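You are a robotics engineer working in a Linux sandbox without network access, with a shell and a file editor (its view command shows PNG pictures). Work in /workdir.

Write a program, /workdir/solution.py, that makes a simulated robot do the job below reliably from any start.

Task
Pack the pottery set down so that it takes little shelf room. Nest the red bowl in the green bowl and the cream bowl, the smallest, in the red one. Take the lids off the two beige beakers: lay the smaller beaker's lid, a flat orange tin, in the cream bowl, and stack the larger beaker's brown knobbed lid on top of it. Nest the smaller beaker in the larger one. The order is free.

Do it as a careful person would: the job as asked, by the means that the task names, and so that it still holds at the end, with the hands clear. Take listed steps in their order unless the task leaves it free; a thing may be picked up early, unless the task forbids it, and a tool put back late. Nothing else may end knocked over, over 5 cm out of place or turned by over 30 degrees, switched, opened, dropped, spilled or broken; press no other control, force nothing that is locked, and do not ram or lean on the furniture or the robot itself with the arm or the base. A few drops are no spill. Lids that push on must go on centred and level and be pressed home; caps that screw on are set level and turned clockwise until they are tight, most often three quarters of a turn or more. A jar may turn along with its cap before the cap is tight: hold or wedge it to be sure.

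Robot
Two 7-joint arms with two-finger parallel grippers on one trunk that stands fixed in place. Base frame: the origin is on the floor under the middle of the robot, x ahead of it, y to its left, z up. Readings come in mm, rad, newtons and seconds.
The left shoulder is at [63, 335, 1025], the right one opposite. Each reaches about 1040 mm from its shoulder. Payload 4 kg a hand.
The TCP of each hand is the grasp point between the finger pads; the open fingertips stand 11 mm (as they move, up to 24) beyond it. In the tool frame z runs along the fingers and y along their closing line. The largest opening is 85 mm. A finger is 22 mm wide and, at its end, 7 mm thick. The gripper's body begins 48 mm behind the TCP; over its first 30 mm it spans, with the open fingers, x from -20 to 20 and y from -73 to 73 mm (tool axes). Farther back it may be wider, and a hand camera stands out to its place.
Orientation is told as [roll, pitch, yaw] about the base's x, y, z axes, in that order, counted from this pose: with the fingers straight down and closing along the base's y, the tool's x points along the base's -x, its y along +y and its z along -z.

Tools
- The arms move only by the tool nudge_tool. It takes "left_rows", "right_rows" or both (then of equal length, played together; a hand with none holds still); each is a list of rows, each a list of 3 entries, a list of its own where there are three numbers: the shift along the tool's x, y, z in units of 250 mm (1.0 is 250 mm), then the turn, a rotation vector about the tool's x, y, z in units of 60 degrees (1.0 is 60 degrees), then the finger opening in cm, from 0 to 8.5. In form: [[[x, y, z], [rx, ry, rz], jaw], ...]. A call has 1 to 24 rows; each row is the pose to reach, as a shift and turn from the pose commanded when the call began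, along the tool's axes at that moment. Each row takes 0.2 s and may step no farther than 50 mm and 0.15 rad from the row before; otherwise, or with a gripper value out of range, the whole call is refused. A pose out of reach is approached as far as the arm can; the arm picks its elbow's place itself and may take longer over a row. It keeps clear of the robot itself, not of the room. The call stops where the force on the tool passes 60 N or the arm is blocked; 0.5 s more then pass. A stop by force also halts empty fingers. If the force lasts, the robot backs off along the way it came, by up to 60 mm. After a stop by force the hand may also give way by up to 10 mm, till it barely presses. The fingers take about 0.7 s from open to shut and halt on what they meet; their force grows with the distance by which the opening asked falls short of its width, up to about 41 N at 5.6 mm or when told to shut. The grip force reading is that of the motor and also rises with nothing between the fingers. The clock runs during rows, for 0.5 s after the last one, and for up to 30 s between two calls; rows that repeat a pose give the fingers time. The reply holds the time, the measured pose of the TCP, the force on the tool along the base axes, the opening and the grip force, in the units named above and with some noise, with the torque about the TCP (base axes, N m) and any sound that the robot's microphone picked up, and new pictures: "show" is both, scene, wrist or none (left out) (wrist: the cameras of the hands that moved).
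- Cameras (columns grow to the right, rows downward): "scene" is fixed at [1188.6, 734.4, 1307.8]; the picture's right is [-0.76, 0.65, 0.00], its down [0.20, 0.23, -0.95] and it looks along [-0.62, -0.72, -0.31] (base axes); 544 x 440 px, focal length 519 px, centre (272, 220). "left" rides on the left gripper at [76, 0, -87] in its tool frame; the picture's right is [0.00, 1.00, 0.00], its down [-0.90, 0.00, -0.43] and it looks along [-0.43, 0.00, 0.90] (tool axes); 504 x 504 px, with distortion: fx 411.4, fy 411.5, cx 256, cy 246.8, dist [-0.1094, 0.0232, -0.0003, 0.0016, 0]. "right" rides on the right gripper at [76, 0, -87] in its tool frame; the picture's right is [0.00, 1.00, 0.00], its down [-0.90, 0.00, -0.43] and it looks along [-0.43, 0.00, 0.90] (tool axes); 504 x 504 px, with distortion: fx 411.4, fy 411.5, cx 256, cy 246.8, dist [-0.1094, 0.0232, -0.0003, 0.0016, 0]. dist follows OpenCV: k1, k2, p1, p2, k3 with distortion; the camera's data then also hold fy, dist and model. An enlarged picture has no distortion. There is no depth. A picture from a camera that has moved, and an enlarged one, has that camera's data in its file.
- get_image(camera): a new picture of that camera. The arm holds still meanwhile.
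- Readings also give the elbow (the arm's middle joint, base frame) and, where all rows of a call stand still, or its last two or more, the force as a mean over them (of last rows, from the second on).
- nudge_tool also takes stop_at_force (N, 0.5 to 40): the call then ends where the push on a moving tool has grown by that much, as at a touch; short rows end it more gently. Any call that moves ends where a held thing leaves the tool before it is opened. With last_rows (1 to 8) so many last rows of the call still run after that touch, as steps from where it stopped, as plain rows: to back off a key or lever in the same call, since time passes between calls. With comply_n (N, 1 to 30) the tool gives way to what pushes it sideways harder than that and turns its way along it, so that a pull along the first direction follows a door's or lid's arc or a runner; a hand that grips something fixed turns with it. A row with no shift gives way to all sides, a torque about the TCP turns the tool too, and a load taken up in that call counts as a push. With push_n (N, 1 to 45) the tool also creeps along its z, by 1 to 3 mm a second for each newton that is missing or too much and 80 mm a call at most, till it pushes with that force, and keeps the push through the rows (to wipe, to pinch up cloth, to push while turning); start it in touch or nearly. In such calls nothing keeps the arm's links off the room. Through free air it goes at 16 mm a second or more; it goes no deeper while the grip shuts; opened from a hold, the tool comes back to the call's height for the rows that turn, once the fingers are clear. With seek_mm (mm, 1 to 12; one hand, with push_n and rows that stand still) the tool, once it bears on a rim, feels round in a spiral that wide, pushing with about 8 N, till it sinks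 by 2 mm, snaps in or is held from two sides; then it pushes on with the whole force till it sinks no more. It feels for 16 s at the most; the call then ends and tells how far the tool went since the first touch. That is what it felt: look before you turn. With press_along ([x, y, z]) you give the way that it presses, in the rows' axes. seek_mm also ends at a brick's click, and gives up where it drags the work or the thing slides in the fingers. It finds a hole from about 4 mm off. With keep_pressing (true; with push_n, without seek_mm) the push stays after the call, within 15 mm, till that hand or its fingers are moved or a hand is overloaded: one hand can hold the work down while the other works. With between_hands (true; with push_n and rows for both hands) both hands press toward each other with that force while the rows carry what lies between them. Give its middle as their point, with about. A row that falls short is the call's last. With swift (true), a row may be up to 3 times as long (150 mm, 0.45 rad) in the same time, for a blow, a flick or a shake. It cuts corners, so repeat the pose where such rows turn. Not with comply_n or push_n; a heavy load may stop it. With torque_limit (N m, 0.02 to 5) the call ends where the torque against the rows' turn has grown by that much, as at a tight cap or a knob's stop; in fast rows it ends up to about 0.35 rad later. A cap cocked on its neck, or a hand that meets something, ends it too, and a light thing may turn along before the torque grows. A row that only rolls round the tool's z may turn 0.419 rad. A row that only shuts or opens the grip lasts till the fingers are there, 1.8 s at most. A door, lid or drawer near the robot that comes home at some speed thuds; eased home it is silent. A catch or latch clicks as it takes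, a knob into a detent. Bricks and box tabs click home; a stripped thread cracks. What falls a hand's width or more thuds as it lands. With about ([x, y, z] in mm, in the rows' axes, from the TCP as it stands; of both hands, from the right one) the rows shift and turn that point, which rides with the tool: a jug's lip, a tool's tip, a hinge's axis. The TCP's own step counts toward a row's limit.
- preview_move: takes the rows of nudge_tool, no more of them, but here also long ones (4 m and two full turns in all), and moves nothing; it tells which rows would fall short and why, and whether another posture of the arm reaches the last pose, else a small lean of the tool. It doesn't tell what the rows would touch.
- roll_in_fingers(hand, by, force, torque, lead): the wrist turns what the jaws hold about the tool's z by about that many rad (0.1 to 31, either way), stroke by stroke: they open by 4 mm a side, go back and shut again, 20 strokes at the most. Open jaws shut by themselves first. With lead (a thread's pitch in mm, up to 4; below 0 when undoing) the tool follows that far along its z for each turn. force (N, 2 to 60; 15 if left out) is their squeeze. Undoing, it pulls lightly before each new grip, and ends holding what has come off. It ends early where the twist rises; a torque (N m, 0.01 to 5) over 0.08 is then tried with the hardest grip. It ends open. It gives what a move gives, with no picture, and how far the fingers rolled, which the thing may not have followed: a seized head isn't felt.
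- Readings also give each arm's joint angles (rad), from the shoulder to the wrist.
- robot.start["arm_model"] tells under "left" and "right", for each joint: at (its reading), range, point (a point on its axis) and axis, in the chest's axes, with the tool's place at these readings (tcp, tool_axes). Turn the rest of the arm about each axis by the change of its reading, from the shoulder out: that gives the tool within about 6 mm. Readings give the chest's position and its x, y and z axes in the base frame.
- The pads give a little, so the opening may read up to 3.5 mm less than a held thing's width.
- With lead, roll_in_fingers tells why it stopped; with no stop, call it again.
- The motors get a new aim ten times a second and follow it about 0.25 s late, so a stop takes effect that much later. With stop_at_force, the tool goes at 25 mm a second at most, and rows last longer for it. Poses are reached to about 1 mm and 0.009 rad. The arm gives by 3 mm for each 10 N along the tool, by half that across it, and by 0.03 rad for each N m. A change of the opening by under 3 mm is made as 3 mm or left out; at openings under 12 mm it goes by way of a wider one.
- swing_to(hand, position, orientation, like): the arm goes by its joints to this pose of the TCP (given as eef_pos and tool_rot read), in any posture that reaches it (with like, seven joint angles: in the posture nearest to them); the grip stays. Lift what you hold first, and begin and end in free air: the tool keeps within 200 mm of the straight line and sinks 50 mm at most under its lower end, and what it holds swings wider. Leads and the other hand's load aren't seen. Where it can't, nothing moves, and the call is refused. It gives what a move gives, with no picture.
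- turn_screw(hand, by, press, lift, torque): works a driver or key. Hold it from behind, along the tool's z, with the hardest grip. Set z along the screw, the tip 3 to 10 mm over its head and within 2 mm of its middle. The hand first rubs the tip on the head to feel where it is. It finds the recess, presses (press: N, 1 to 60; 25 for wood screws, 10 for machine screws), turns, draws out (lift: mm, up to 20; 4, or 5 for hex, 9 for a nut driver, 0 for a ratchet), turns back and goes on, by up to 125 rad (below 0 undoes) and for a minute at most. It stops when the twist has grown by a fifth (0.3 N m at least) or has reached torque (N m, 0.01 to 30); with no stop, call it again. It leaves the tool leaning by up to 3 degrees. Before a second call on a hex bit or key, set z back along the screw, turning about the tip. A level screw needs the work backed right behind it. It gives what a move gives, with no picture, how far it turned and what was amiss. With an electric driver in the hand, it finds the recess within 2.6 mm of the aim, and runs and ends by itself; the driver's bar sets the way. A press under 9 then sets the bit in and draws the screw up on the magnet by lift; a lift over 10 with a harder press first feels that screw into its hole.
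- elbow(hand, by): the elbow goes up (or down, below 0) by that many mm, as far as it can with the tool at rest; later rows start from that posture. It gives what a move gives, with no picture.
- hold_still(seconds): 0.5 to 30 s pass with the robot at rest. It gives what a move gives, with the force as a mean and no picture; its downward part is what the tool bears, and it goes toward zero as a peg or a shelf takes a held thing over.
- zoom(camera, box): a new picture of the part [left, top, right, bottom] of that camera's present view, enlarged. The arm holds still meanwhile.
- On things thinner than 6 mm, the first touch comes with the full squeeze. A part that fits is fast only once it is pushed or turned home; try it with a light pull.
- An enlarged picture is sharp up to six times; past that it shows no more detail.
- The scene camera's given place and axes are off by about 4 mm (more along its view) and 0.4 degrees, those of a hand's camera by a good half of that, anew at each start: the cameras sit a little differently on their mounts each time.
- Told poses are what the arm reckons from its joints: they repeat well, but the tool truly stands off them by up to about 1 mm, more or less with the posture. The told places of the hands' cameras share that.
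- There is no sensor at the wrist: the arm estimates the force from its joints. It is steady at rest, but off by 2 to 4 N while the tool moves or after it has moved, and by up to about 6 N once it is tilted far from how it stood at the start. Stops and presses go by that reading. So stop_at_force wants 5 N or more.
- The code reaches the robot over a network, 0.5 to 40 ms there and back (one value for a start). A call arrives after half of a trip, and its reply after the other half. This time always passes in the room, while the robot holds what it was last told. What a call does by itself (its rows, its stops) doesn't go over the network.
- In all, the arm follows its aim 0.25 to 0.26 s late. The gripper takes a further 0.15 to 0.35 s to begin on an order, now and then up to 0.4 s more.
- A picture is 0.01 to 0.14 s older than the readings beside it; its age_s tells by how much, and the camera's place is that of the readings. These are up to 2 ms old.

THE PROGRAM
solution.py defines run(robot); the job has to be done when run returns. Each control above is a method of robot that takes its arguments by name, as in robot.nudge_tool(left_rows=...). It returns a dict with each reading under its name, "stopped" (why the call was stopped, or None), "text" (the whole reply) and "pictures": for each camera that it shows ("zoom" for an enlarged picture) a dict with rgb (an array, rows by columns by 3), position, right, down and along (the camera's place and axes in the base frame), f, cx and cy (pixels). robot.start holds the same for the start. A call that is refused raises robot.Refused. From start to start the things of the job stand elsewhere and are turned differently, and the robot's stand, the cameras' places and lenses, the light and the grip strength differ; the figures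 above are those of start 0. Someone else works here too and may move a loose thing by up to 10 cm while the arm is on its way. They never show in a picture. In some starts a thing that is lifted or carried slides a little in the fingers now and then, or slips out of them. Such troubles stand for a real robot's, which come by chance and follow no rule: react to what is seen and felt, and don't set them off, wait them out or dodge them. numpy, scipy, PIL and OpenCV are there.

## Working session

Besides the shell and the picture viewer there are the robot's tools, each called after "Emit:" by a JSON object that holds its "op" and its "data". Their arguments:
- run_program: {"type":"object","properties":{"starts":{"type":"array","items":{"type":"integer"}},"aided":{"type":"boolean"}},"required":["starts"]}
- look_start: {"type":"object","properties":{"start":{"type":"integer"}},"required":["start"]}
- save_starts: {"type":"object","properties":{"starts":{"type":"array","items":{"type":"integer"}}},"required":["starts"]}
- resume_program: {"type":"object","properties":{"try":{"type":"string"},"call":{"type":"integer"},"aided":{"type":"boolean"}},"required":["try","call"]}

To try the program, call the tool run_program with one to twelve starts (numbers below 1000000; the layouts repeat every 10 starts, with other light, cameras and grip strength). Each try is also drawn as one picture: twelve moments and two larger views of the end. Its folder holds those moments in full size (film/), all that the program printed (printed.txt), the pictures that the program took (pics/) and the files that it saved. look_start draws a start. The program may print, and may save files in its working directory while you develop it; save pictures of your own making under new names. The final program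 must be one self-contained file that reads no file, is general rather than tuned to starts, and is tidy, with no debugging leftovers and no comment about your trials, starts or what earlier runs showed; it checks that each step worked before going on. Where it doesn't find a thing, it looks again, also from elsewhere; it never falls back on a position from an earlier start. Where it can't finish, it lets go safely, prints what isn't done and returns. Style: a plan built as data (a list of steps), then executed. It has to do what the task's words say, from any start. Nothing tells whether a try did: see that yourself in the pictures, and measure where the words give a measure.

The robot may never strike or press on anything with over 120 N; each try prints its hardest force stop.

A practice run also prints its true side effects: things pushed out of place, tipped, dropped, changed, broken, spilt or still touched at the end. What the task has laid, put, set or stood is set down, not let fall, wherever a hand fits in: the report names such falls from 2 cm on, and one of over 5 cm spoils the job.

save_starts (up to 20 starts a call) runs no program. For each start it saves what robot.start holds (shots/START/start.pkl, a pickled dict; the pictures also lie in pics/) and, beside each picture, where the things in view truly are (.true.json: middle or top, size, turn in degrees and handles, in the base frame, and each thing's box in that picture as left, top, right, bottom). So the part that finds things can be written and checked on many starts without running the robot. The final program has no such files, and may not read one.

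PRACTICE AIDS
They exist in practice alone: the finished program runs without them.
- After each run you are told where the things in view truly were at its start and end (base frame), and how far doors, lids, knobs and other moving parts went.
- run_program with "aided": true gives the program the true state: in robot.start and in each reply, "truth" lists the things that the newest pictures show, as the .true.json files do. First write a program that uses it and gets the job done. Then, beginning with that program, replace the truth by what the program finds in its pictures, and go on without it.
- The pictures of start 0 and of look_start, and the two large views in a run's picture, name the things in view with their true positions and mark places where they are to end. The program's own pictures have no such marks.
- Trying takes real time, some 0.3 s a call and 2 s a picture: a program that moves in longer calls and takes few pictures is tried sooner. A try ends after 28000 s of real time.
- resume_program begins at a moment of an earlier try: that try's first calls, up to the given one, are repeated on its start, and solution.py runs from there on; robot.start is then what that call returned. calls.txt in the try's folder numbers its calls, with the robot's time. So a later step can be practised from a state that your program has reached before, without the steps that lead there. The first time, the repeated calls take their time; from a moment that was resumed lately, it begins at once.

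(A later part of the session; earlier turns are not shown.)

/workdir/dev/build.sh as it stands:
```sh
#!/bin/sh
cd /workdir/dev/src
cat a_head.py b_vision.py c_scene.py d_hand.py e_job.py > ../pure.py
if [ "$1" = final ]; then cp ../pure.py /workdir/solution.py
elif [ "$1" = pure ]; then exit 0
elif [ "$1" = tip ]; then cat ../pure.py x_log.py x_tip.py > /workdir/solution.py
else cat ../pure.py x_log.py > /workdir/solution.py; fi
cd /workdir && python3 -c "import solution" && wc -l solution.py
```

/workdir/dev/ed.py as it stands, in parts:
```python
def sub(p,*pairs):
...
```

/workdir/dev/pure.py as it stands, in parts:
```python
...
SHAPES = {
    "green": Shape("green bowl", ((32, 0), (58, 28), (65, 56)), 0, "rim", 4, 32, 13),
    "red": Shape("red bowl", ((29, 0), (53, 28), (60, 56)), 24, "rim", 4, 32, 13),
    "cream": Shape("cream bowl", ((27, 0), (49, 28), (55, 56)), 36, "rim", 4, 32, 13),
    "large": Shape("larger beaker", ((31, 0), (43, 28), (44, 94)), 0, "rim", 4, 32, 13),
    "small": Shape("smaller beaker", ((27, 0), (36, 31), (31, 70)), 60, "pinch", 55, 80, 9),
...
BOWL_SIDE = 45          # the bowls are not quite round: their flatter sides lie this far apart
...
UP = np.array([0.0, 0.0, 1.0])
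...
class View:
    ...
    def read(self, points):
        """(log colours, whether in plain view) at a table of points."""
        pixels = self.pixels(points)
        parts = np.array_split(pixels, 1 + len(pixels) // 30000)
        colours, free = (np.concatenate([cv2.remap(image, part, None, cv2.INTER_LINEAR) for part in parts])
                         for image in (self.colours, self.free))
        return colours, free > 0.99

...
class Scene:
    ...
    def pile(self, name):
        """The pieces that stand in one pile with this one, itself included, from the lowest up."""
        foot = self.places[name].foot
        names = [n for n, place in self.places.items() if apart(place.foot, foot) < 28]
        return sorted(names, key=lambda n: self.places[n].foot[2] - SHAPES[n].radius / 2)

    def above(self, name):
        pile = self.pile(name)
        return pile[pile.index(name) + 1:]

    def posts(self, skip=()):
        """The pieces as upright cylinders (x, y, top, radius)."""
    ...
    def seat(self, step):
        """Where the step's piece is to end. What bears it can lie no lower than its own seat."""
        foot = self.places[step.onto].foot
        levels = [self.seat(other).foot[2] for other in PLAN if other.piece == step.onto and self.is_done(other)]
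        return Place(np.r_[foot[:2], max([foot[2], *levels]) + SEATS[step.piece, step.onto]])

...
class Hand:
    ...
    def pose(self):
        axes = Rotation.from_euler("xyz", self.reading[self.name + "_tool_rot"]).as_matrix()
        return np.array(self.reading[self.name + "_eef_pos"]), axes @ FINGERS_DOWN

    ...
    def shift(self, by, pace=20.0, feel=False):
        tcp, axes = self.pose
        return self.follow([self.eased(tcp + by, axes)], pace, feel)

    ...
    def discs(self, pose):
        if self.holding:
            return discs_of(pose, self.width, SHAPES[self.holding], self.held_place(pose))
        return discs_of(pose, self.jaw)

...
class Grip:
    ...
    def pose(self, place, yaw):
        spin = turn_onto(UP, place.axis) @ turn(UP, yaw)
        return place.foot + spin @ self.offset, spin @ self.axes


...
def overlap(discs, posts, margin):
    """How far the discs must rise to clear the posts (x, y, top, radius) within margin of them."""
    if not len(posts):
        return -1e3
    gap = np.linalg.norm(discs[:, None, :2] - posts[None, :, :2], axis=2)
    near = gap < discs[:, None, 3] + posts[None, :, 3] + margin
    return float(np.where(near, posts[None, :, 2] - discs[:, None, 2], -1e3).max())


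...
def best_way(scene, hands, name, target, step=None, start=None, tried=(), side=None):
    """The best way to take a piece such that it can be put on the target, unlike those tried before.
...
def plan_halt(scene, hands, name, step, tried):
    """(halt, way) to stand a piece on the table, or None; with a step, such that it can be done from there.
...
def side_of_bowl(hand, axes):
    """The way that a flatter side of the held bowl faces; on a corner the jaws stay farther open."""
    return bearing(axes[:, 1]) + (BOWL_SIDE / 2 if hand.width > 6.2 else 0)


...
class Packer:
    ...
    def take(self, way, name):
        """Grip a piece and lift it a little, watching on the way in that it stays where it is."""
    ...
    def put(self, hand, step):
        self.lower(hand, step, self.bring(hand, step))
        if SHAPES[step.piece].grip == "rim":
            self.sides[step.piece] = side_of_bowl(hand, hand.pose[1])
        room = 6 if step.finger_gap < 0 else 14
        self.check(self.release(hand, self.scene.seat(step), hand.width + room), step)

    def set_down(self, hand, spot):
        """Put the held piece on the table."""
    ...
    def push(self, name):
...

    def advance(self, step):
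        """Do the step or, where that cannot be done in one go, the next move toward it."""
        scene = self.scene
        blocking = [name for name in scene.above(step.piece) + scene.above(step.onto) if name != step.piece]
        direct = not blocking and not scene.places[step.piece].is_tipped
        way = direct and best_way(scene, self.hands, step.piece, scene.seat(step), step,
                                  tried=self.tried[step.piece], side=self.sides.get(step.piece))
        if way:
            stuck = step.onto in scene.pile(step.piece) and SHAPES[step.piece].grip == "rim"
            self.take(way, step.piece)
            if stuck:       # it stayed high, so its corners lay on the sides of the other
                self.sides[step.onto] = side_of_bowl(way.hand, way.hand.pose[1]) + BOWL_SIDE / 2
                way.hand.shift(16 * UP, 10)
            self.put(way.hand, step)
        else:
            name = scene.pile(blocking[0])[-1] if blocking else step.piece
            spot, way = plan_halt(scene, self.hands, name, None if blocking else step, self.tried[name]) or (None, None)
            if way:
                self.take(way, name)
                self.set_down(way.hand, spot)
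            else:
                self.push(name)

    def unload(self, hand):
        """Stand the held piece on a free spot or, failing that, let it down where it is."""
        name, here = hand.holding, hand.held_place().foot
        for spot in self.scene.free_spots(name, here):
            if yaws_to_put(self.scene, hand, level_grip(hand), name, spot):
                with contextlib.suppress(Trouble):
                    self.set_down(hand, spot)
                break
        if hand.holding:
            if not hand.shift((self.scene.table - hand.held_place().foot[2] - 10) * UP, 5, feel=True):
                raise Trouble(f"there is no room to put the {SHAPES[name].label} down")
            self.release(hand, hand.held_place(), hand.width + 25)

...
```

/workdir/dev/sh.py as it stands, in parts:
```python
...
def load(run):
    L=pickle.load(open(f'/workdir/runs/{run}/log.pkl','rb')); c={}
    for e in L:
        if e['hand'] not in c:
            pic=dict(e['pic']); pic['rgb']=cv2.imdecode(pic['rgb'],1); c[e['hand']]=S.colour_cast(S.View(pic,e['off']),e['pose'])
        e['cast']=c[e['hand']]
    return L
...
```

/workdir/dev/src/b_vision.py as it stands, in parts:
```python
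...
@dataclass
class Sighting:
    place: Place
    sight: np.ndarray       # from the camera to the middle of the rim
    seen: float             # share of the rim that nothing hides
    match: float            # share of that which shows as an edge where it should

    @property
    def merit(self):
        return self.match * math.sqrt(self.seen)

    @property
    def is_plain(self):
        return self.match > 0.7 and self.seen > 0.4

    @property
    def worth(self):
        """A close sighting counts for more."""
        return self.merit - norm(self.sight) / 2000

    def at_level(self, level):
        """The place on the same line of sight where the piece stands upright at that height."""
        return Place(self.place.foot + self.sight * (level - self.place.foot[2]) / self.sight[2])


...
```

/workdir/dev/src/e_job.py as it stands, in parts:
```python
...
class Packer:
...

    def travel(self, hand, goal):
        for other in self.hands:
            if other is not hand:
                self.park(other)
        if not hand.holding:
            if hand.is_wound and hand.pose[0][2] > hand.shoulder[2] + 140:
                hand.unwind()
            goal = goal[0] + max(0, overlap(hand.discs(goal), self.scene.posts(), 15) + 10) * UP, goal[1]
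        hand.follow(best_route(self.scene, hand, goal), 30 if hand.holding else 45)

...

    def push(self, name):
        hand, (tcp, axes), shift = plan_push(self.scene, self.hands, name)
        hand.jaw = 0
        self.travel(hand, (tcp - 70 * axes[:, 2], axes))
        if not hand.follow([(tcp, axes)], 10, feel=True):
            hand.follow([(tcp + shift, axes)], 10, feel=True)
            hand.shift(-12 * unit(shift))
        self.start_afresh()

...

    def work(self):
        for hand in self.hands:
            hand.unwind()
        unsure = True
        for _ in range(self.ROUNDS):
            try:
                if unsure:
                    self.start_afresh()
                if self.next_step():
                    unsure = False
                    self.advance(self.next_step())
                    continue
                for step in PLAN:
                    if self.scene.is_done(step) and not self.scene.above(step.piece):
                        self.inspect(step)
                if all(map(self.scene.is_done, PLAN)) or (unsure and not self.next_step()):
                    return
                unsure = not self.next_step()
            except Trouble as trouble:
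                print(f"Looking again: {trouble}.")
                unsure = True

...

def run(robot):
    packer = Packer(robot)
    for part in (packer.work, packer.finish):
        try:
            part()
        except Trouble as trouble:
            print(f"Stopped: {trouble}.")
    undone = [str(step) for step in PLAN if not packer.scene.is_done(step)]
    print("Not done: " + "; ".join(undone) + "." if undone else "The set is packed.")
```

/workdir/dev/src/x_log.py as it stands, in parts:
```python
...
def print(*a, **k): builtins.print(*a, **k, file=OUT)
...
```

Emit:
{"op": "run_program", "data": {"starts": [184,183,186,189,187,194], "aided": true}}

```text
start 184: the program ran to its end; ended at 215 s after 142 calls; force stops 0; side effects: none; picture: runs/031_start184/film.png
truly, at the start (base frame, mm): stoneware bowl middle [791.0, 299.0, 878.0], turned 8.0 degrees; stoneware bowl middle [736.0, -68.0, 878.0], turned -97.0 degrees; stoneware bowl middle [798.0, 518.0, 878.0], turned -52.0 degrees; tin of encaustic wax middle [884.0, -12.0, 935.0], turned 89.0 degrees; teapot lid middle [656.0, -439.0, 964.0], turned -71.0 degrees; bisque beaker middle [884.0, -12.0, 885.0], turned 89.0 degrees; bisque beaker middle [656.0, -439.0, 897.0], turned -71.0 degrees
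truly, at the end (base frame, mm): stoneware bowl middle [736.0, -67.0, 884.0], turned -9.0 degrees; stoneware bowl middle [736.0, -67.0, 878.0], turned -96.0 degrees; stoneware bowl middle [736.0, -67.0, 890.0], turned -95.0 degrees; tin of encaustic wax middle [736.0, -67.0, 895.0], turned 92.0 degrees; teapot lid middle [735.0, -68.0, 930.0], turned -38.0 degrees; bisque beaker middle [656.0, -439.0, 892.0], turned 169.0 degrees; bisque beaker middle [655.0, -439.0, 897.0], turned -71.0 degrees
red:l0 cream:l0 tin:r40 lid:r15 small:r40  #40 held small d -5,-11,32 tilt 96 err 0,-20,28 w 54.0

TIP small 798,-172,889 az 129
Looking again: the right hand did not get there (out of reach).
small:r25  #49 held small d 3,-3,-8 tilt 3 err 0,-2,-9 w 55.3
The set is packed.

start 183: the program ran to its end; ended at 381 s after 229 calls; force stops 0; side effects: none; picture: runs/031_start183/film.png
truly, at the start (base frame, mm): stoneware bowl middle [649.0, 222.0, 878.0], turned 133.0 degrees; stoneware bowl middle [661.0, -18.0, 878.0], turned -126.0 degrees; stoneware bowl middle [714.0, 579.0, 878.0], turned 36.0 degrees; tin of encaustic wax middle [809.0, 31.0, 935.0], turned -158.0 degrees; teapot lid middle [764.0, -417.0, 964.0], turned 19.0 degrees; bisque beaker middle [809.0, 31.0, 885.0], turned -158.0 degrees; bisque beaker middle [764.0, -417.0, 897.0], turned 19.0 degrees
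truly, at the end (base frame, mm): stoneware bowl middle [654.0, -27.0, 884.0], turned 148.0 degrees; stoneware bowl middle [654.0, -27.0, 878.0], turned -119.0 degrees; stoneware bowl middle [654.0, -27.0, 890.0], turned -31.0 degrees; tin of encaustic wax middle [654.0, -27.0, 895.0], turned -177.0 degrees; teapot lid middle [655.0, -27.0, 930.0], turned 48.0 degrees; bisque beaker middle [764.0, -415.0, 891.0], turned -171.0 degrees; bisque beaker middle [764.0, -414.0, 897.0], turned 19.0 degrees
red:l0  #5 take red d 19,-67,0 tilt 0 err -4,17,-1
Looking again: the red bowl has moved.
red:r0 Looking again: the red bowl slipped out of the fingers.
 #17 survey table 850.4102782197992 missing set() bad {'green': '3,9,0'}
red:l0  #25 check red -1,0,10 done False
red:r0 cream:l0 tin:l30 lid:r15 small:r30  #61 release small d 0,0,0 tilt 65 err 18,5,13

TIP small 699,-139,889 az -124
Looking again: tip test.
[halt tilt 77/84 az -125 p45] small:r7  #67 take small d -1,2,0 tilt 77 err 1,2,-1
 #68 take small d 0,0,0 tilt 77 err 1,2,-1
 #69 take small d 0,0,0 tilt 77 err 1,2,-1
small:r10 The set is packed.

start 186: the program ran to its end; ended at 1116 s after 357 calls; force stops 0; side effects: bisque ware tipped; picture: runs/031_start186/film.png
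truly, at the start (base frame, mm): stoneware bowl middle [715.0, 110.0, 878.0], turned 2.0 degrees; stoneware bowl middle [832.0, -76.0, 878.0], turned 81.0 degrees; stoneware bowl middle [836.0, 282.0, 878.0], turned -179.0 degrees; tin of encaustic wax middle [881.0, 73.0, 935.0], turned 100.0 degrees; teapot lid middle [683.0, -234.0, 964.0], turned -4.0 degrees; bisque beaker middle [881.0, 73.0, 885.0], turned 100.0 degrees; bisque beaker middle [683.0, -234.0, 897.0], turned -4.0 degrees
truly, at the end (base frame, mm): stoneware bowl middle [832.0, -74.0, 884.0], turned -4.0 degrees; stoneware bowl middle [832.0, -74.0, 878.0], turned 82.0 degrees; stoneware bowl middle [832.0, -74.0, 890.0], turned 175.0 degrees; tin of encaustic wax middle [832.0, -74.0, 895.0], turned 96.0 degrees; teapot lid middle [831.0, -75.0, 930.0], turned 6.0 degrees; bisque beaker middle [875.0, 22.0, 880.0], turned -108.0 degrees; bisque beaker middle [683.0, -234.0, 897.0], turned -4.0 degrees
red:r15 cream:l35 Looking again: the cream bowl slipped out of the fingers.
cream:r35  #27 check cream 0,1,8 done False
cream:r20 tin:l40 lid:r30 small:l35  #55 release small d 0,0,0 tilt 75 err 11,2,15

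TIP small 886,24,889 az 172
Looking again: tip test.
[PUSH] Looking again: there is no way to get at the smaller beaker.
[PUSH] Looking again: there is no way to get at the smaller beaker.
[PUSH] Looking again: there is no way to get at the smaller beaker.
[PUSH] Looking again: there is no way to get at the smaller beaker.
[PUSH] Looking again: there is no way to get at the smaller beaker.
[PU ... again: there is no way to get at the smaller beaker.
[PUSH] Looking again: there is no way to get at the smaller beaker.
[PUSH] Looking again: there is no way to get at the smaller beaker.
Not done: put the smaller beaker in or on the larger beaker.

start 189: the program ran to its end; ended at 561 s after 264 calls; force stops 0; side effects: none; picture: runs/031_start189/film.png
truly, at the start (base frame, mm): stoneware bowl middle [653.0, 132.0, 878.0], turned 26.0 degrees; stoneware bowl middle [765.0, -187.0, 878.0], turned 78.0 degrees; stoneware bowl middle [776.0, 336.0, 878.0], turned -122.0 degrees; tin of encaustic wax middle [850.0, -29.0, 935.0], turned 89.0 degrees; teapot lid middle [820.0, -371.0, 964.0], turned -140.0 degrees; bisque beaker middle [850.0, -29.0, 885.0], turned 89.0 degrees; bisque beaker middle [820.0, -371.0, 897.0], turned -140.0 degrees
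truly, at the end (base frame, mm): stoneware bowl middle [765.0, -187.0, 884.0], turned 33.0 degrees; stoneware bowl middle [765.0, -187.0, 878.0], turned 78.0 degrees; stoneware bowl middle [765.0, -187.0, 890.0], turned 166.0 degrees; tin of encaustic wax middle [765.0, -187.0, 895.0], turned 83.0 degrees; teapot lid middle [766.0, -187.0, 930.0], turned -123.0 degrees; bisque beaker middle [819.0, -371.0, 892.0], turned -129.0 degrees; bisque beaker middle [819.0, -371.0, 897.0], turned -139.0 degrees
truly, parts that move: bag sealer timer dial turns from 0 (shut) to 180 (open) degrees: 0 at the start, 0 to 0 on the way, 0 at the end; bag sealer arm turns from 0 (shut) to 20 (open) degrees: -0 at the start, -0 to -0 on the way, -0 at the end
red:r0 Looking again: the red bowl slipped out of the fingers.
red:r0 cream:l35 tin:r35 lid:r20 small:r35  #49 release small NOT FOUND

TIP small 817,-90,890 az 158
Looking again: the smaller beaker is not where it was.
[PUSH] Looking again: there is no way to get at the smaller beaker.
[PUSH] Looking again: there is no way to get at the smaller beaker.
[PUSH] Looking again: there is no way to get at the smaller beaker.
[PUSH] [turn tilt 96/97 az 155 p90] small:r40  #75 take small d 0,0,0 tilt 96 err -1,1,0
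 #76 take small d 0,-1,0 tilt 96 err 0,1,0
 #77 take small d 0,-1,0 tilt 96 err 0,0,-1
 #78 held small NOT FOUND
 #79 release small d -2,-9,1 tilt 96 err 1,0,-1
[halt tilt 96/84 az 130 p75] small:r3  #80 take small d -4,0,-1 tilt 96 err -2,1,-3
 #81 take small d 4,-1,-1 tilt 96 err 1,0,-4
 #82 take small d 2,1,1 tilt 96 err 1,-1,-3
small:r20 The set is packed.

start 187: the program ran to its end; ended at 443 s after 243 calls; force stops 0; side effects: none; picture: runs/031_start187/film.png
truly, at the start (base frame, mm): stoneware bowl middle [785.0, 176.0, 878.0], turned 132.0 degrees; stoneware bowl middle [694.0, -32.0, 878.0], turned 159.0 degrees; stoneware bowl middle [805.0, 525.0, 878.0], turned 69.0 degrees; tin of encaustic wax middle [895.0, -20.0, 935.0], turned 19.0 degrees; teapot lid middle [678.0, -212.0, 964.0], turned -91.0 degrees; bisque beaker middle [895.0, -20.0, 885.0], turned 19.0 degrees; bisque beaker middle [678.0, -212.0, 897.0], turned -91.0 degrees
truly, at the end (base frame, mm): stoneware bowl middle [692.0, -32.0, 884.0], turned 121.0 degrees; stoneware bowl middle [692.0, -32.0, 878.0], turned 163.0 degrees; stoneware bowl middle [692.0, -32.0, 890.0], turned 75.0 degrees; tin of encaustic wax middle [692.0, -33.0, 896.0], turned 5.0 degrees; teapot lid middle [694.0, -32.0, 931.0], turned -78.0 degrees; bisque beaker middle [677.0, -209.0, 892.0], turned 18.0 degrees; bisque beaker middle [677.0, -209.0, 897.0], turned -96.0 degrees
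red:l0 cream:l0  #17 held cream d -20,10,-14 tilt 20 err 1,0,2 w 4.9
Looking again: the cream bowl has swung in the fingers.
cream:l0  #23 take cream d 62,-44,0 tilt 0 err 2,-1,-1
Looking again: the cream bowl has moved.
cream:l0 Looking again: the cream bowl slipped out of the fingers.
cream:l0 tin:l45 lid:r10 small:r40  #65 release small d 0,0,0 tilt 65 err 14,7,13

TIP small 780,-97,889 az -115
Looking again: tip test.
[PUSH] [halt tilt 81/84 az -94 p45] small:r7  #76 take small d 2,1,0 tilt 81 err 3,1,-1
 #77 take small d 0,0,0 tilt 81 err 3,1,-1
 #78 take small d 0,0,0 tilt 81 err 3,1,-1
small:l45 The set is packed.

start 194: the program ran to its end; ended at 228 s after 152 calls; force stops 0; side effects: none; picture: runs/031_start194/film.png
truly, at the start (base frame, mm): stoneware bowl middle [791.0, 299.0, 878.0], turned 8.0 degrees; stoneware bowl middle [736.0, -68.0, 878.0], turned -97.0 degrees; stoneware bowl middle [798.0, 518.0, 878.0], turned -52.0 degrees; tin of encaustic wax middle [884.0, -12.0, 935.0], turned 89.0 degrees; teapot lid middle [656.0, -439.0, 964.0], turned -71.0 degrees; bisque beaker middle [884.0, -12.0, 885.0], turned 89.0 degrees; bisque beaker middle [656.0, -439.0, 897.0], turned -71.0 degrees
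truly, at the end (base frame, mm): stoneware bowl middle [734.0, -68.0, 884.0], turned -11.0 degrees; stoneware bowl middle [735.0, -68.0, 878.0], turned -100.0 degrees; stoneware bowl middle [734.0, -68.0, 890.0], turned -97.0 degrees; tin of encaustic wax middle [734.0, -69.0, 895.0], turned 89.0 degrees; teapot lid middle [733.0, -72.0, 930.0], turned -39.0 degrees; bisque beaker middle [655.0, -439.0, 891.0], turned -67.0 degrees; bisque beaker middle [655.0, -438.0, 897.0], turned -71.0 degrees
red:l0 cream:l0 tin:r40 lid:r15  #32 watch tin d -2,-1,1 tilt 8 err 0,2,-2
small:r40  #40 held small d 0,-18,-22 tilt 43 err 1,2,-1 w 55.2
 #41 release small NOT FOUND

TIP small 785,43,889 az -134
Looking again: the smaller beaker is not where it was.
small:r30 The set is packed.
```

```bash
cd /workdir/dev; head -c 1200 ../runs/031_start186/all.txt; echo; python3 - <<'E'
import sys; sys.path.insert(0,'/workdir/dev')
import sh, numpy as np
L=sh.load('031_start186')
for i in range(54,66):
    e=L[i]; print(i,e['kind'],e['hand'],{k:(np.round(f),np.round(a,2)) for k,(f,a) in e['places'].items() if k in('small','green')})
print(L[62]['truth']['small'])
E
python3 sh.py 031_start186 55 58 60
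```

```text
red:r15 cream:l35 Looking again: the cream bowl slipped out of the fingers.
cream:r35  #27 check cream 0,1,8 done False
cream:r20 tin:l40 lid:r30 small:l35  #55 release small d 0,0,0 tilt 75 err 11,2,15

TIP small 886,24,889 az 172
Looking again: tip test.
[PUSH] Looking again: there is no way to get at the smaller beaker.
[PUSH] Looking again: there is no way to get at the smaller beaker.
[PUSH] Looking again: there is no way to get at the smaller beaker.
[PUSH] Looking again: there is no way to get at the smaller beaker.
[PUSH] Looking again: there is no way to get at the smaller beaker.
[PUSH] Looking again: there is no way to get at the smaller beaker.
[PUSH] Looking again: there is no way to get at the smaller beaker.
[PUSH] Looking again: there is no way to get at the smaller beaker.
[PUSH] Looking again: there is no way to get at the smaller beaker.
[PUSH] Looking again: there is no way to get at the smaller beaker.
[PUSH] Looking again: there is no way to get at the smaller beaker.
[PUSH] Looking again: there is no way to get at the smaller beaker.
[PUSH] Looking again: there is no way to get at the smaller beaker.
[PUSH] Looking again: there is no way to get at the smaller
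54 set_down left {'green': (array([832., -78., 849.]), array([0., 0., 1.]))}
55 release left {'green': (array([832., -78., 849.]), array([0., 0., 1.])), 'small': (array([919.,  20., 886.]), array([-0.96,  0.14,  0.26]))}
56 survey left {'green': (array([832., -78., 849.]), array([0., 0., 1.]))}
57 survey left {'green': (array([832., -78., 849.]), array([0., 0., 1.]))}
58 survey right {'green': (array([832., -78., 849.]), array([0., 0., 1.]))}
59 survey right {'green': (array([832., -78., 849.]), array([0., 0., 1.]))}
60 survey left {'green': (array([832., -78., 849.]), array([0., 0., 1.])), 'small': (array([908.,  20., 887.]), array([-0.98,  0.04, -0.18]))}
61 survey left {'green': (array([832., -78., 849.]), array([0., 0., 1.])), 'small': (array([909.,  19., 884.]), array([-0.99,  0.08, -0.11]))}
62 survey left {'green': (array([832., -78., 849.]), array([0., 0., 1.])), 'small': (array([909.,  19., 884.]), array([-0.99,  0.08, -0.11]))}
63 survey right {'green': (array([832., -78., 849.]), array([0., 0., 1.])), 'small': (array([909.,  19., 884.]), array([-0.99,  0.08, -0.11]))}
64 survey right {'green': (array([832., -78., 849.]), array([0., 0., 1.])), 'small': (array([909.,  19., 884.]), array([-0.99,  0.08, -0.11]))}
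65 survey left {'green': (array([832., -78., 849.]), array([0., 0., 1.])), 'small': (array([910.,  18., 881.]), array([-0.99,  0.12, -0.05]))}
{'name': 'bisque beaker', 'centre': [875.0, 22.0, 880.0], 'size': [72.0, 62.0, 70.0], 'yaw': -108.0, 'tilt': 97, 'foot_top_z': [830.0, 931.0]}
55 release [792.  74. 991.] {'red': [832, -74, 884], 'green': [832, -74, 878], 'cream': [832, -74, 890], 'tin': [832, -74, 895], 'lid': [831, -75, 930], 'small': [875, 22, 880], 'large': [683, -234, 897]}
58 survey [ 581. -454. 1280.] {'red': [832, -74, 884], 'green': [832, -74, 878], 'cream': [832, -74, 890], 'tin': [832, -74, 895], 'lid': [831, -75, 930], 'small': [875, 22, 880], 'large': [683, -234, 897]}
60 survey [ 797.   41. 1033.] {'red': [832, -74, 884], 'green': [832, -74, 878], 'cream': [832, -74, 890], 'tin': [832, -74, 895], 'lid': [831, -75, 930], 'small': [875, 22, 880], 'large': [683, -234, 897]}
```

View /tmp/m.png

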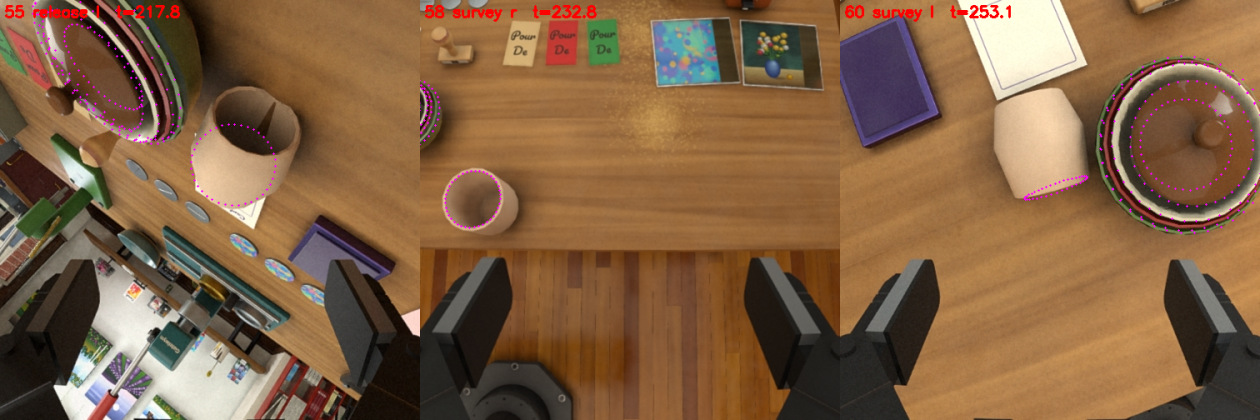

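```bash
cd /workdir/dev; rm -rf src_v3; cp -r src src_v3; cat > /tmp/e16.py <<'E'
import sys; sys.path.insert(0,'/workdir/dev')
from ed import sub
sub('d_hand.py',
("""    near = gap < discs[:, None, 3] + posts[None, :, 3] + margin
    return float(np.where(near, posts""","""    close = gap < discs[:, None, 3] + posts[None, :, 3] + margin
    return float(np.where(close, posts"""))
sub('e_job.py',
(("    def advance(self, step):","    def unload(self, hand):"),
'''    def pack(self, way, step):
        """Take the piece of a step and put it in its seat."""
        perched = step.onto in self.scene.pile(step.piece) and SHAPES[step.piece].grip == "rim"
        self.take(way, step.piece)
        if perched:     # it stayed high, so its corners lay on the sides of the other
            self.sides[step.onto] = side_of_bowl(way.hand, way.hand.pose[1]) + BOWL_SIDE / 2
            way.hand.shift(16 * UP, 10)
        self.put(way.hand, step)

    def move_aside(self, name, step=None):
        """Bring a piece to a better place on the table; with a step, to one from which that can be done."""
        choice = plan_halt(self.scene, self.hands, name, step, self.tried[name])
        if choice:
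            halt, way = choice
            self.take(way, name)
            self.set_down(way.hand, halt)
        else:
            self.push(name)

    def advance(self, step):
        """Do the step or, where that cannot be done in one go, the next move toward it."""
        scene = self.scene
        blocking = [name for name in scene.above(step.piece) + scene.above(step.onto) if name != step.piece]
        direct = not blocking and not scene.places[step.piece].is_tipped
        way = direct and best_way(scene, self.hands, step.piece, scene.seat(step), step,
                                  tried=self.tried[step.piece], side=self.sides.get(step.piece))
        if way:
            self.pack(way, step)
        elif blocking:
            self.move_aside(scene.pile(blocking[0])[-1])
        else:
            self.move_aside(step.piece, step)

'''))
E
python3 /tmp/e16.py; ./build.sh; python3 - <<'E'
import ast,re
src=open('/workdir/dev/pure.py').read(); t=ast.parse(src)
print('long lines',[i+1 for i,l in enumerate(src.splitlines()) if len(l)>120])
defs=set()
for n in ast.walk(t):
    if isinstance(n,(ast.FunctionDef,ast.ClassDef)): defs.add(n.name)
for n in t.body:
    if isinstance(n,ast.Assign):
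        for x in n.targets:
            for y in ast.walk(x):
                if isinstance(y,ast.Name): defs.add(y.id)
    if isinstance(n,(ast.Import,ast.ImportFrom)):
        for a in n.names: defs.add(a.asname or a.name)
print('unused',[d for d in defs if len(re.findall(r'\b'+d+r'\b',src))<2])
# unused locals/args
for f in ast.walk(t):
    if isinstance(f,ast.FunctionDef):
        st={n.id for n in ast.walk(f) if isinstance(n,ast.Name) and isinstance(n.ctx,ast.Store)}|{a.arg for a in f.args.args}
        ld={n.id for n in ast.walk(f) if isinstance(n,ast.Name) and isinstance(n.ctx,ast.Load)}
        u=st-ld-{'_','self'}
        if u: print(f.name,u)
attrs={n.attr for n in ast.walk(t) if isinstance(n,ast.Attribute) and isinstance(n.ctx,ast.Store)}
print('attr unused',[a for a in attrs if not any(isinstance(n,ast.Attribute) and isinstance(n.ctx,ast.Load) and n.attr==a for n in ast.walk(t))])
print('no doc',[f.name for f in ast.walk(t) if isinstance(f,(ast.FunctionDef,ast.ClassDef)) and not ast.get_docstring(f) and f.end_lineno-f.lineno>5])
print(re.findall(r'.*(?:truth|pickle|open\(|start \d|debug|TODO).*',src))
E
```

```text
1719 solution.py
long lines []
unused ['__str__', 'run']
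attr unused []
no doc ['Sighting', 'run', '__init__', 'pixels', 'hide_fingers', 'prior', '__init__', 'travel', 'push', 'work', 'close_lookouts']
[]
```

```bash
cd /workdir/dev; cat > /tmp/e17.py <<'E'
import sys; sys.path.insert(0,'/workdir/dev')
from ed import sub
sub('e_job.py',
("""    def travel(self, hand, goal):
""","""    def travel(self, hand, goal):
        \"\"\"Take one hand to a pose, or to the lowest free height over it, with the other out of its way.\"\"\"
"""),
("""    def push(self, name):
""","""    def push(self, name):
        \"\"\"Push a piece that the fingers cannot get round out into the open.\"\"\"
"""),
("""    def work(self):
""","""    def work(self):
        \"\"\"Go through the plan; after any trouble, find out how things stand and go on from there.\"\"\"
"""),
("""def run(robot):
""","""def run(robot):
    \"\"\"Pack the set, take the hands clear and tell what is left undone.\"\"\"
"""))
sub('b_vision.py',
("""class Sighting:
""","""class Sighting:
    \"\"\"A place as one picture shows it.\"\"\"
"""))
E
python3 /tmp/e17.py; ./build.sh
```

```text
1724 solution.py
```

Emit:
{"op": "run_program", "data": {"starts": [200,201,202,203,204,205,206,207,208,209,210,211], "aided": true}}

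```text
start 200: the program ran to its end; ended at 227 s after 154 calls; force stops 0; side effects: none; picture: runs/032_start200/film.png
truly, at the start (base frame, mm): stoneware bowl middle [641.0, 11.0, 878.0], turned 156.0 degrees; stoneware bowl middle [809.0, -210.0, 878.0], turned -13.0 degrees; stoneware bowl middle [689.0, 364.0, 878.0], turned 147.0 degrees; tin of encaustic wax middle [846.0, -31.0, 935.0], turned 38.0 degrees; teapot lid middle [656.0, -272.0, 964.0], turned -64.0 degrees; bisque beaker middle [846.0, -31.0, 885.0], turned 38.0 degrees; bisque beaker middle [656.0, -272.0, 897.0], turned -64.0 degrees
truly, at the end (base frame, mm): stoneware bowl middle [807.0, -210.0, 884.0], turned 111.0 degrees; stoneware bowl middle [807.0, -210.0, 878.0], turned -24.0 degrees; stoneware bowl middle [807.0, -211.0, 890.0], turned 110.0 degrees; tin of encaustic wax middle [807.0, -211.0, 896.0], turned 24.0 degrees; teapot lid middle [807.0, -210.0, 931.0], turned -62.0 degrees; bisque beaker middle [655.0, -273.0, 892.0], turned 3.0 degrees; bisque beaker middle [655.0, -273.0, 897.0], turned -64.0 degrees
red:r0  #11 check red 0,0,10 done False
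red:r15 cream:l45  #19 take cream d -12,77,0 tilt 0 err 1,-1,0
Looking again: the cream bowl has moved.
cream:l45 tin:r35 lid:r20 small:r30 The set is packed.

start 201: the program ran to its end; ended at 257 s after 182 calls; force stops 0; side effects: none; picture: runs/032_start201/film.png
truly, at the start (base frame, mm): stoneware bowl middle [678.0, 171.0, 878.0], turned -109.0 degrees; stoneware bowl middle [799.0, -67.0, 878.0], turned 66.0 degrees; stoneware bowl middle [787.0, 482.0, 878.0], turned 137.0 degrees; tin of encaustic wax middle [861.0, 103.0, 935.0], turned -103.0 degrees; teapot lid middle [805.0, -236.0, 964.0], turned -94.0 degrees; bisque beaker middle [861.0, 103.0, 885.0], turned -103.0 degrees; bisque beaker middle [805.0, -236.0, 897.0], turned -94.0 degrees
truly, at the end (base frame, mm): stoneware bowl middle [796.0, -67.0, 884.0], turned -75.0 degrees; stoneware bowl middle [796.0, -67.0, 878.0], turned 64.0 degrees; stoneware bowl middle [796.0, -67.0, 890.0], turned 106.0 degrees; tin of encaustic wax middle [796.0, -67.0, 895.0], turned -111.0 degrees; teapot lid middle [797.0, -67.0, 930.0], turned -81.0 degrees; bisque beaker middle [802.0, -238.0, 892.0], turned -94.0 degrees; bisque beaker middle [802.0, -238.0, 897.0], turned -94.0 degrees
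red:r0  #5 take red d 11,-71,-1 tilt 1 err -2,14,0
Looking again: the red bowl has moved.
red:r0  #17 check red 0,-1,10 done False
red:r10 cream:l25 tin:l35 lid:r25 small:r45 Looking again: the smaller beaker slipped out of the fingers.
small:r35 The set is packed.

start 202: the program ran to its end; ended at 179 s after 127 calls; force stops 0; side effects: none; picture: runs/032_start202/film.png
truly, at the start (base frame, mm): stoneware bowl middle [656.0, 128.0, 878.0], turned 66.0 degrees; stoneware bowl middle [812.0, -158.0, 878.0], turned -6.0 degrees; stoneware bowl middle [625.0, 341.0, 878.0], turned 19.0 degrees; tin of encaustic wax middle [827.0, 78.0, 935.0], turned 121.0 degrees; teapot lid middle [798.0, -320.0, 964.0], turned -153.0 degrees; bisque beaker middle [827.0, 78.0, 885.0], turned 121.0 degrees; bisque beaker middle [798.0, -320.0, 897.0], turned -153.0 degrees
truly, at the end (base frame, mm): stoneware bowl middle [811.0, -158.0, 884.0], turned 43.0 degrees; stoneware bowl middle [811.0, -158.0, 878.0], turned -6.0 degrees; stoneware bowl middle [811.0, -157.0, 890.0], turned -43.0 degrees; tin of encaustic wax middle [811.0, -157.0, 895.0], turned 107.0 degrees; teapot lid middle [810.0, -156.0, 930.0], turned -147.0 degrees; bisque beaker middle [795.0, -319.0, 892.0], turned 138.0 degrees; bisque beaker middle [796.0, -319.0, 897.0], turned -154.0 degrees
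red:r0 cream:r35 tin:r40 lid:r20 small:r40 The set is packed.

start 203: the program ran to its end; ended at 202 s after 142 calls; force stops 0; side effects: none; picture: runs/032_start203/film.png
truly, at the start (base frame, mm): stoneware bowl middle [649.0, 222.0, 878.0], turned 133.0 degrees; stoneware bowl middle [661.0, -18.0, 878.0], turned -126.0 degrees; stoneware bowl middle [714.0, 579.0, 878.0], turned 36.0 degrees; tin of encaustic wax middle [809.0, 31.0, 935.0], turned -158.0 degrees; teapot lid middle [764.0, -417.0, 964.0], turned 19.0 degrees; bisque beaker middle [809.0, 31.0, 885.0], turned -158.0 degrees; bisque beaker middle [764.0, -417.0, 897.0], turned 19.0 degrees
truly, at the end (base frame, mm): stoneware bowl middle [657.0, -18.0, 884.0], turned 100.0 degrees; stoneware bowl middle [657.0, -18.0, 878.0], turned -122.0 degrees; stoneware bowl middle [657.0, -18.0, 890.0], turned 12.0 degrees; tin of encaustic wax middle [657.0, -18.0, 896.0], turned -167.0 degrees; teapot lid middle [657.0, -18.0, 931.0], turned 54.0 degrees; bisque beaker middle [762.0, -418.0, 891.0], turned -167.0 degrees; bisque beaker middle [762.0, -418.0, 897.0], turned 17.0 degrees
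red:l0  #11 check red 0,0,10 done False
red:r0 cream:l0 tin:l30 lid:r15 small:r30  #48 held small d 2,0,-9 tilt 2 err 2,0,-9 w 55.6
The set is packed.

start 204: the program ran to its end; ended at 171 s after 119 calls; force stops 0; side effects: none; picture: runs/032_start204/film.png
truly, at the start (base frame, mm): stoneware bowl middle [791.0, 299.0, 878.0], turned 8.0 degrees; stoneware bowl middle [736.0, -68.0, 878.0], turned -97.0 degrees; stoneware bowl middle [798.0, 518.0, 878.0], turned -52.0 degrees; tin of encaustic wax middle [884.0, -12.0, 935.0], turned 89.0 degrees; teapot lid middle [656.0, -439.0, 964.0], turned -71.0 degrees; bisque beaker middle [884.0, -12.0, 885.0], turned 89.0 degrees; bisque beaker middle [656.0, -439.0, 897.0], turned -71.0 degrees
truly, at the end (base frame, mm): stoneware bowl middle [736.0, -68.0, 884.0], turned -5.0 degrees; stoneware bowl middle [736.0, -68.0, 878.0], turned -97.0 degrees; stoneware bowl middle [736.0, -68.0, 890.0], turned -90.0 degrees; tin of encaustic wax middle [736.0, -68.0, 896.0], turned 86.0 degrees; teapot lid middle [734.0, -66.0, 931.0], turned -39.0 degrees; bisque beaker middle [655.0, -440.0, 891.0], turned 54.0 degrees; bisque beaker middle [655.0, -440.0, 897.0], turned -69.0 degrees
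red:l0 cream:l15 tin:r40 lid:r15 small:r40 The set is packed.

start 205: the program ran to its end; ended at 237 s after 159 calls; force stops 0; side effects: none; picture: runs/032_start205/film.png
truly, at the start (base frame, mm): stoneware bowl middle [777.0, 125.0, 878.0], turned -15.0 degrees; stoneware bowl middle [797.0, -77.0, 878.0], turned 18.0 degrees; stoneware bowl middle [724.0, 441.0, 878.0], turned 61.0 degrees; tin of encaustic wax middle [950.0, 20.0, 935.0], turned -90.0 degrees; teapot lid middle [727.0, -297.0, 964.0], turned 163.0 degrees; bisque beaker middle [950.0, 20.0, 885.0], turned -90.0 degrees; bisque beaker middle [727.0, -297.0, 897.0], turned 163.0 degrees
truly, at the end (base frame, mm): stoneware bowl middle [795.0, -77.0, 884.0], turned -35.0 degrees; stoneware bowl middle [795.0, -77.0, 878.0], turned 8.0 degrees; stoneware bowl middle [795.0, -76.0, 890.0], turned 11.0 degrees; teapot lid middle [795.0, -76.0, 931.0], turned 180.0 degrees; bisque beaker middle [726.0, -296.0, 891.0], turned -90.0 degrees; bisque beaker middle [726.0, -296.0, 897.0], turned 161.0 degrees
red:l25  #5 take red d 70,27,0 tilt 0 err -22,-6,-1
Looking again: the red bowl has moved.
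red:l25  #17 check red 0,-1,9 done False
red:r5 cream:l25 tin:l50 lid:r25 small:l50 The set is packed.

start 206: the program ran to its end; ended at 244 s after 163 calls; force stops 0; side effects: none; picture: runs/032_start206/film.png
truly, at the start (base frame, mm): stoneware bowl middle [715.0, 110.0, 878.0], turned 2.0 degrees; stoneware bowl middle [832.0, -76.0, 878.0], turned 81.0 degrees; stoneware bowl middle [836.0, 282.0, 878.0], turned -179.0 degrees; tin of encaustic wax middle [881.0, 73.0, 935.0], turned 100.0 degrees; teapot lid middle [683.0, -234.0, 964.0], turned -4.0 degrees; bisque beaker middle [881.0, 73.0, 885.0], turned 100.0 degrees; bisque beaker middle [683.0, -234.0, 897.0], turned -4.0 degrees
truly, at the end (base frame, mm): stoneware bowl middle [826.0, -78.0, 884.0], turned 0.0 degrees; stoneware bowl middle [826.0, -78.0, 878.0], turned 87.0 degrees; stoneware bowl middle [826.0, -78.0, 890.0], turned 88.0 degrees; tin of encaustic wax middle [826.0, -78.0, 895.0], turned 99.0 degrees; teapot lid middle [826.0, -77.0, 930.0], turned 5.0 degrees; bisque beaker middle [681.0, -233.0, 892.0], turned 56.0 degrees; bisque beaker middle [681.0, -233.0, 897.0], turned -6.0 degrees
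red:r15 cream:l35  #13 take cream d 25,78,0 tilt 0 err 1,-1,-1
Looking again: the cream bowl has moved.
cream:l35  #21 held cream NOT FOUND
 #25 check cream 0,0,7 done False
cream:r25 tin:l40 lid:r30 small:l35 The set is packed.

start 207: the program ran to its end; ended at 180 s after 123 calls; force stops 0; side effects: none; picture: runs/032_start207/film.png
truly, at the start (base frame, mm): stoneware bowl middle [785.0, 176.0, 878.0], turned 132.0 degrees; stoneware bowl middle [694.0, -32.0, 878.0], turned 159.0 degrees; stoneware bowl middle [805.0, 525.0, 878.0], turned 69.0 degrees; tin of encaustic wax middle [895.0, -20.0, 935.0], turned 19.0 degrees; teapot lid middle [678.0, -212.0, 964.0], turned -91.0 degrees; bisque beaker middle [895.0, -20.0, 885.0], turned 19.0 degrees; bisque beaker middle [678.0, -212.0, 897.0], turned -91.0 degrees
truly, at the end (base frame, mm): stoneware bowl middle [691.0, -31.0, 884.0], turned 120.0 degrees; stoneware bowl middle [692.0, -31.0, 878.0], turned 164.0 degrees; stoneware bowl middle [691.0, -31.0, 890.0], turned 32.0 degrees; tin of encaustic wax middle [691.0, -31.0, 895.0], turned -1.0 degrees; teapot lid middle [690.0, -33.0, 930.0], turned -79.0 degrees; bisque beaker middle [676.0, -215.0, 891.0], turned 30.0 degrees; bisque beaker middle [676.0, -214.0, 897.0], turned -94.0 degrees
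red:l0 cream:l0 tin:l45 lid:r10 small:r40 The set is packed.

start 208: the program ran to its end; ended at 230 s after 154 calls; force stops 0; side effects: none; picture: runs/032_start208/film.png
truly, at the start (base frame, mm): stoneware bowl middle [701.0, 50.0, 878.0], turned -1.0 degrees; stoneware bowl middle [827.0, -124.0, 878.0], turned -25.0 degrees; stoneware bowl middle [763.0, 309.0, 878.0], turned 166.0 degrees; tin of encaustic wax middle [883.0, 176.0, 935.0], turned 82.0 degrees; teapot lid middle [832.0, -299.0, 964.0], turned 75.0 degrees; bisque beaker middle [883.0, 176.0, 885.0], turned 82.0 degrees; bisque beaker middle [832.0, -299.0, 897.0], turned 75.0 degrees
truly, at the end (base frame, mm): stoneware bowl middle [824.0, -124.0, 884.0], turned 20.0 degrees; stoneware bowl middle [824.0, -124.0, 878.0], turned -28.0 degrees; stoneware bowl middle [824.0, -124.0, 890.0], turned 154.0 degrees; tin of encaustic wax middle [825.0, -124.0, 896.0], turned 61.0 degrees; teapot lid middle [825.0, -124.0, 931.0], turned 88.0 degrees; bisque beaker middle [829.0, -298.0, 892.0], turned 66.0 degrees; bisque beaker middle [829.0, -299.0, 897.0], turned 76.0 degrees
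red:r0  #11 check red 0,-1,10 done False
red:r10 cream:l40  #19 take cream d 55,21,0 tilt 0 err -27,-9,0
Looking again: the cream bowl has moved.
cream:l40  #27 held cream NOT FOUND
tin:l45 lid:r25 small:r55 The set is packed.

start 209: the program ran to its end; ended at 170 s after 123 calls; force stops 0; side effects: none; picture: runs/032_start209/film.png
truly, at the start (base frame, mm): stoneware bowl middle [653.0, 132.0, 878.0], turned 26.0 degrees; stoneware bowl middle [765.0, -187.0, 878.0], turned 78.0 degrees; stoneware bowl middle [776.0, 336.0, 878.0], turned -122.0 degrees; tin of encaustic wax middle [850.0, -29.0, 935.0], turned 89.0 degrees; teapot lid middle [820.0, -371.0, 964.0], turned -140.0 degrees; bisque beaker middle [850.0, -29.0, 885.0], turned 89.0 degrees; bisque beaker middle [820.0, -371.0, 897.0], turned -140.0 degrees
truly, at the end (base frame, mm): stoneware bowl middle [765.0, -187.0, 884.0], turned -11.0 degrees; stoneware bowl middle [765.0, -187.0, 878.0], turned 78.0 degrees; stoneware bowl middle [765.0, -187.0, 890.0], turned 173.0 degrees; tin of encaustic wax middle [765.0, -187.0, 895.0], turned 78.0 degrees; teapot lid middle [767.0, -187.0, 930.0], turned -125.0 degrees; bisque beaker middle [820.0, -371.0, 892.0], turned 89.0 degrees; bisque beaker middle [820.0, -371.0, 897.0], turned -141.0 degrees
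truly, parts that move: bag sealer timer dial turns from 0 (shut) to 180 (open) degrees: 0 at the start, 0 to 0 on the way, 0 at the end; bag sealer arm turns from 0 (shut) to 20 (open) degrees: -0 at the start, -0 to -0 on the way, -0 at the end
red:r0 cream:l35 tin:r35 lid:r20 small:r35 The set is packed.

start 210: the program ran to its end; ended at 215 s after 142 calls; force stops 0; side effects: none; picture: runs/032_start210/film.png
truly, at the start (base frame, mm): stoneware bowl middle [641.0, 11.0, 878.0], turned 156.0 degrees; stoneware bowl middle [809.0, -210.0, 878.0], turned -13.0 degrees; stoneware bowl middle [689.0, 364.0, 878.0], turned 147.0 degrees; tin of encaustic wax middle [846.0, -31.0, 935.0], turned 38.0 degrees; teapot lid middle [656.0, -272.0, 964.0], turned -64.0 degrees; bisque beaker middle [846.0, -31.0, 885.0], turned 38.0 degrees; bisque beaker middle [656.0, -272.0, 897.0], turned -64.0 degrees
truly, at the end (base frame, mm): stoneware bowl middle [804.0, -211.0, 884.0], turned 71.0 degrees; stoneware bowl middle [804.0, -211.0, 878.0], turned -16.0 degrees; stoneware bowl middle [804.0, -211.0, 890.0], turned 119.0 degrees; tin of encaustic wax middle [804.0, -211.0, 895.0], turned 19.0 degrees; teapot lid middle [802.0, -210.0, 930.0], turned -61.0 degrees; bisque beaker middle [655.0, -273.0, 892.0], turned 2.0 degrees; bisque beaker middle [655.0, -273.0, 897.0], turned -65.0 degrees
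red:r0  #11 check red -1,0,10 done False
red:r5 cream:l45 tin:r35 lid:r20 small:r30  #46 held small d 5,-2,-10 tilt 3 err 3,-1,-10 w 55.2
The set is packed.

start 211: the program ran to its end; ended at 230 s after 157 calls; force stops 0; side effects: none; picture: runs/032_start211/film.png
truly, at the start (base frame, mm): stoneware bowl middle [678.0, 171.0, 878.0], turned -109.0 degrees; stoneware bowl middle [799.0, -67.0, 878.0], turned 66.0 degrees; stoneware bowl middle [787.0, 482.0, 878.0], turned 137.0 degrees; tin of encaustic wax middle [861.0, 103.0, 935.0], turned -103.0 degrees; teapot lid middle [805.0, -236.0, 964.0], turned -94.0 degrees; bisque beaker middle [861.0, 103.0, 885.0], turned -103.0 degrees; bisque beaker middle [805.0, -236.0, 897.0], turned -94.0 degrees
truly, at the end (base frame, mm): stoneware bowl middle [796.0, -67.0, 884.0], turned -71.0 degrees; stoneware bowl middle [796.0, -67.0, 878.0], turned 66.0 degrees; stoneware bowl middle [796.0, -67.0, 890.0], turned 66.0 degrees; tin of encaustic wax middle [796.0, -67.0, 895.0], turned -119.0 degrees; teapot lid middle [795.0, -65.0, 930.0], turned -82.0 degrees; bisque beaker middle [803.0, -235.0, 892.0], turned -100.0 degrees; bisque beaker middle [803.0, -234.0, 897.0], turned -91.0 degrees
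red:r0  #5 take red d 37,-47,0 tilt 0 err 0,-1,1
Looking again: the red bowl has moved.
red:r0  #17 check red 0,-1,11 done False
red:r10 cream:l25 tin:l35 lid:r25 small:r45 The set is packed.
```

```bash
cd /workdir/dev; ./build.sh final; cp /workdir/solution.py /workdir/dev/final_v1.py; md5sum /workdir/solution.py; grep -nE "truth|pickle|open\(|LOG|import " /workdir/solution.py; grep -n "print(" /workdir/solution.py; ls /workdir/runs | sed 's/.*start//' | sort -n | tail -1; ls /workdir/shots 2>/dev/null | sort -n | tail -3
```

```text
1645 solution.py
6f4c4e573d332e8d6432805a1fb1a0f3  /workdir/solution.py
5:import contextlib
6:import copy
7:import itertools
8:import math
9:from dataclasses import dataclass, field
11:import cv2
12:import numpy as np
13:from scipy.optimize import least_squares
14:from scipy.spatial.transform import Rotation
1626:                print(f"Looking again: {trouble}.")
1643:            print(f"Stopped: {trouble}.")
1645:    print("Not done: " + "; ".join(undone) + "." if undone else "The set is packed.")
211
97
98
99
```

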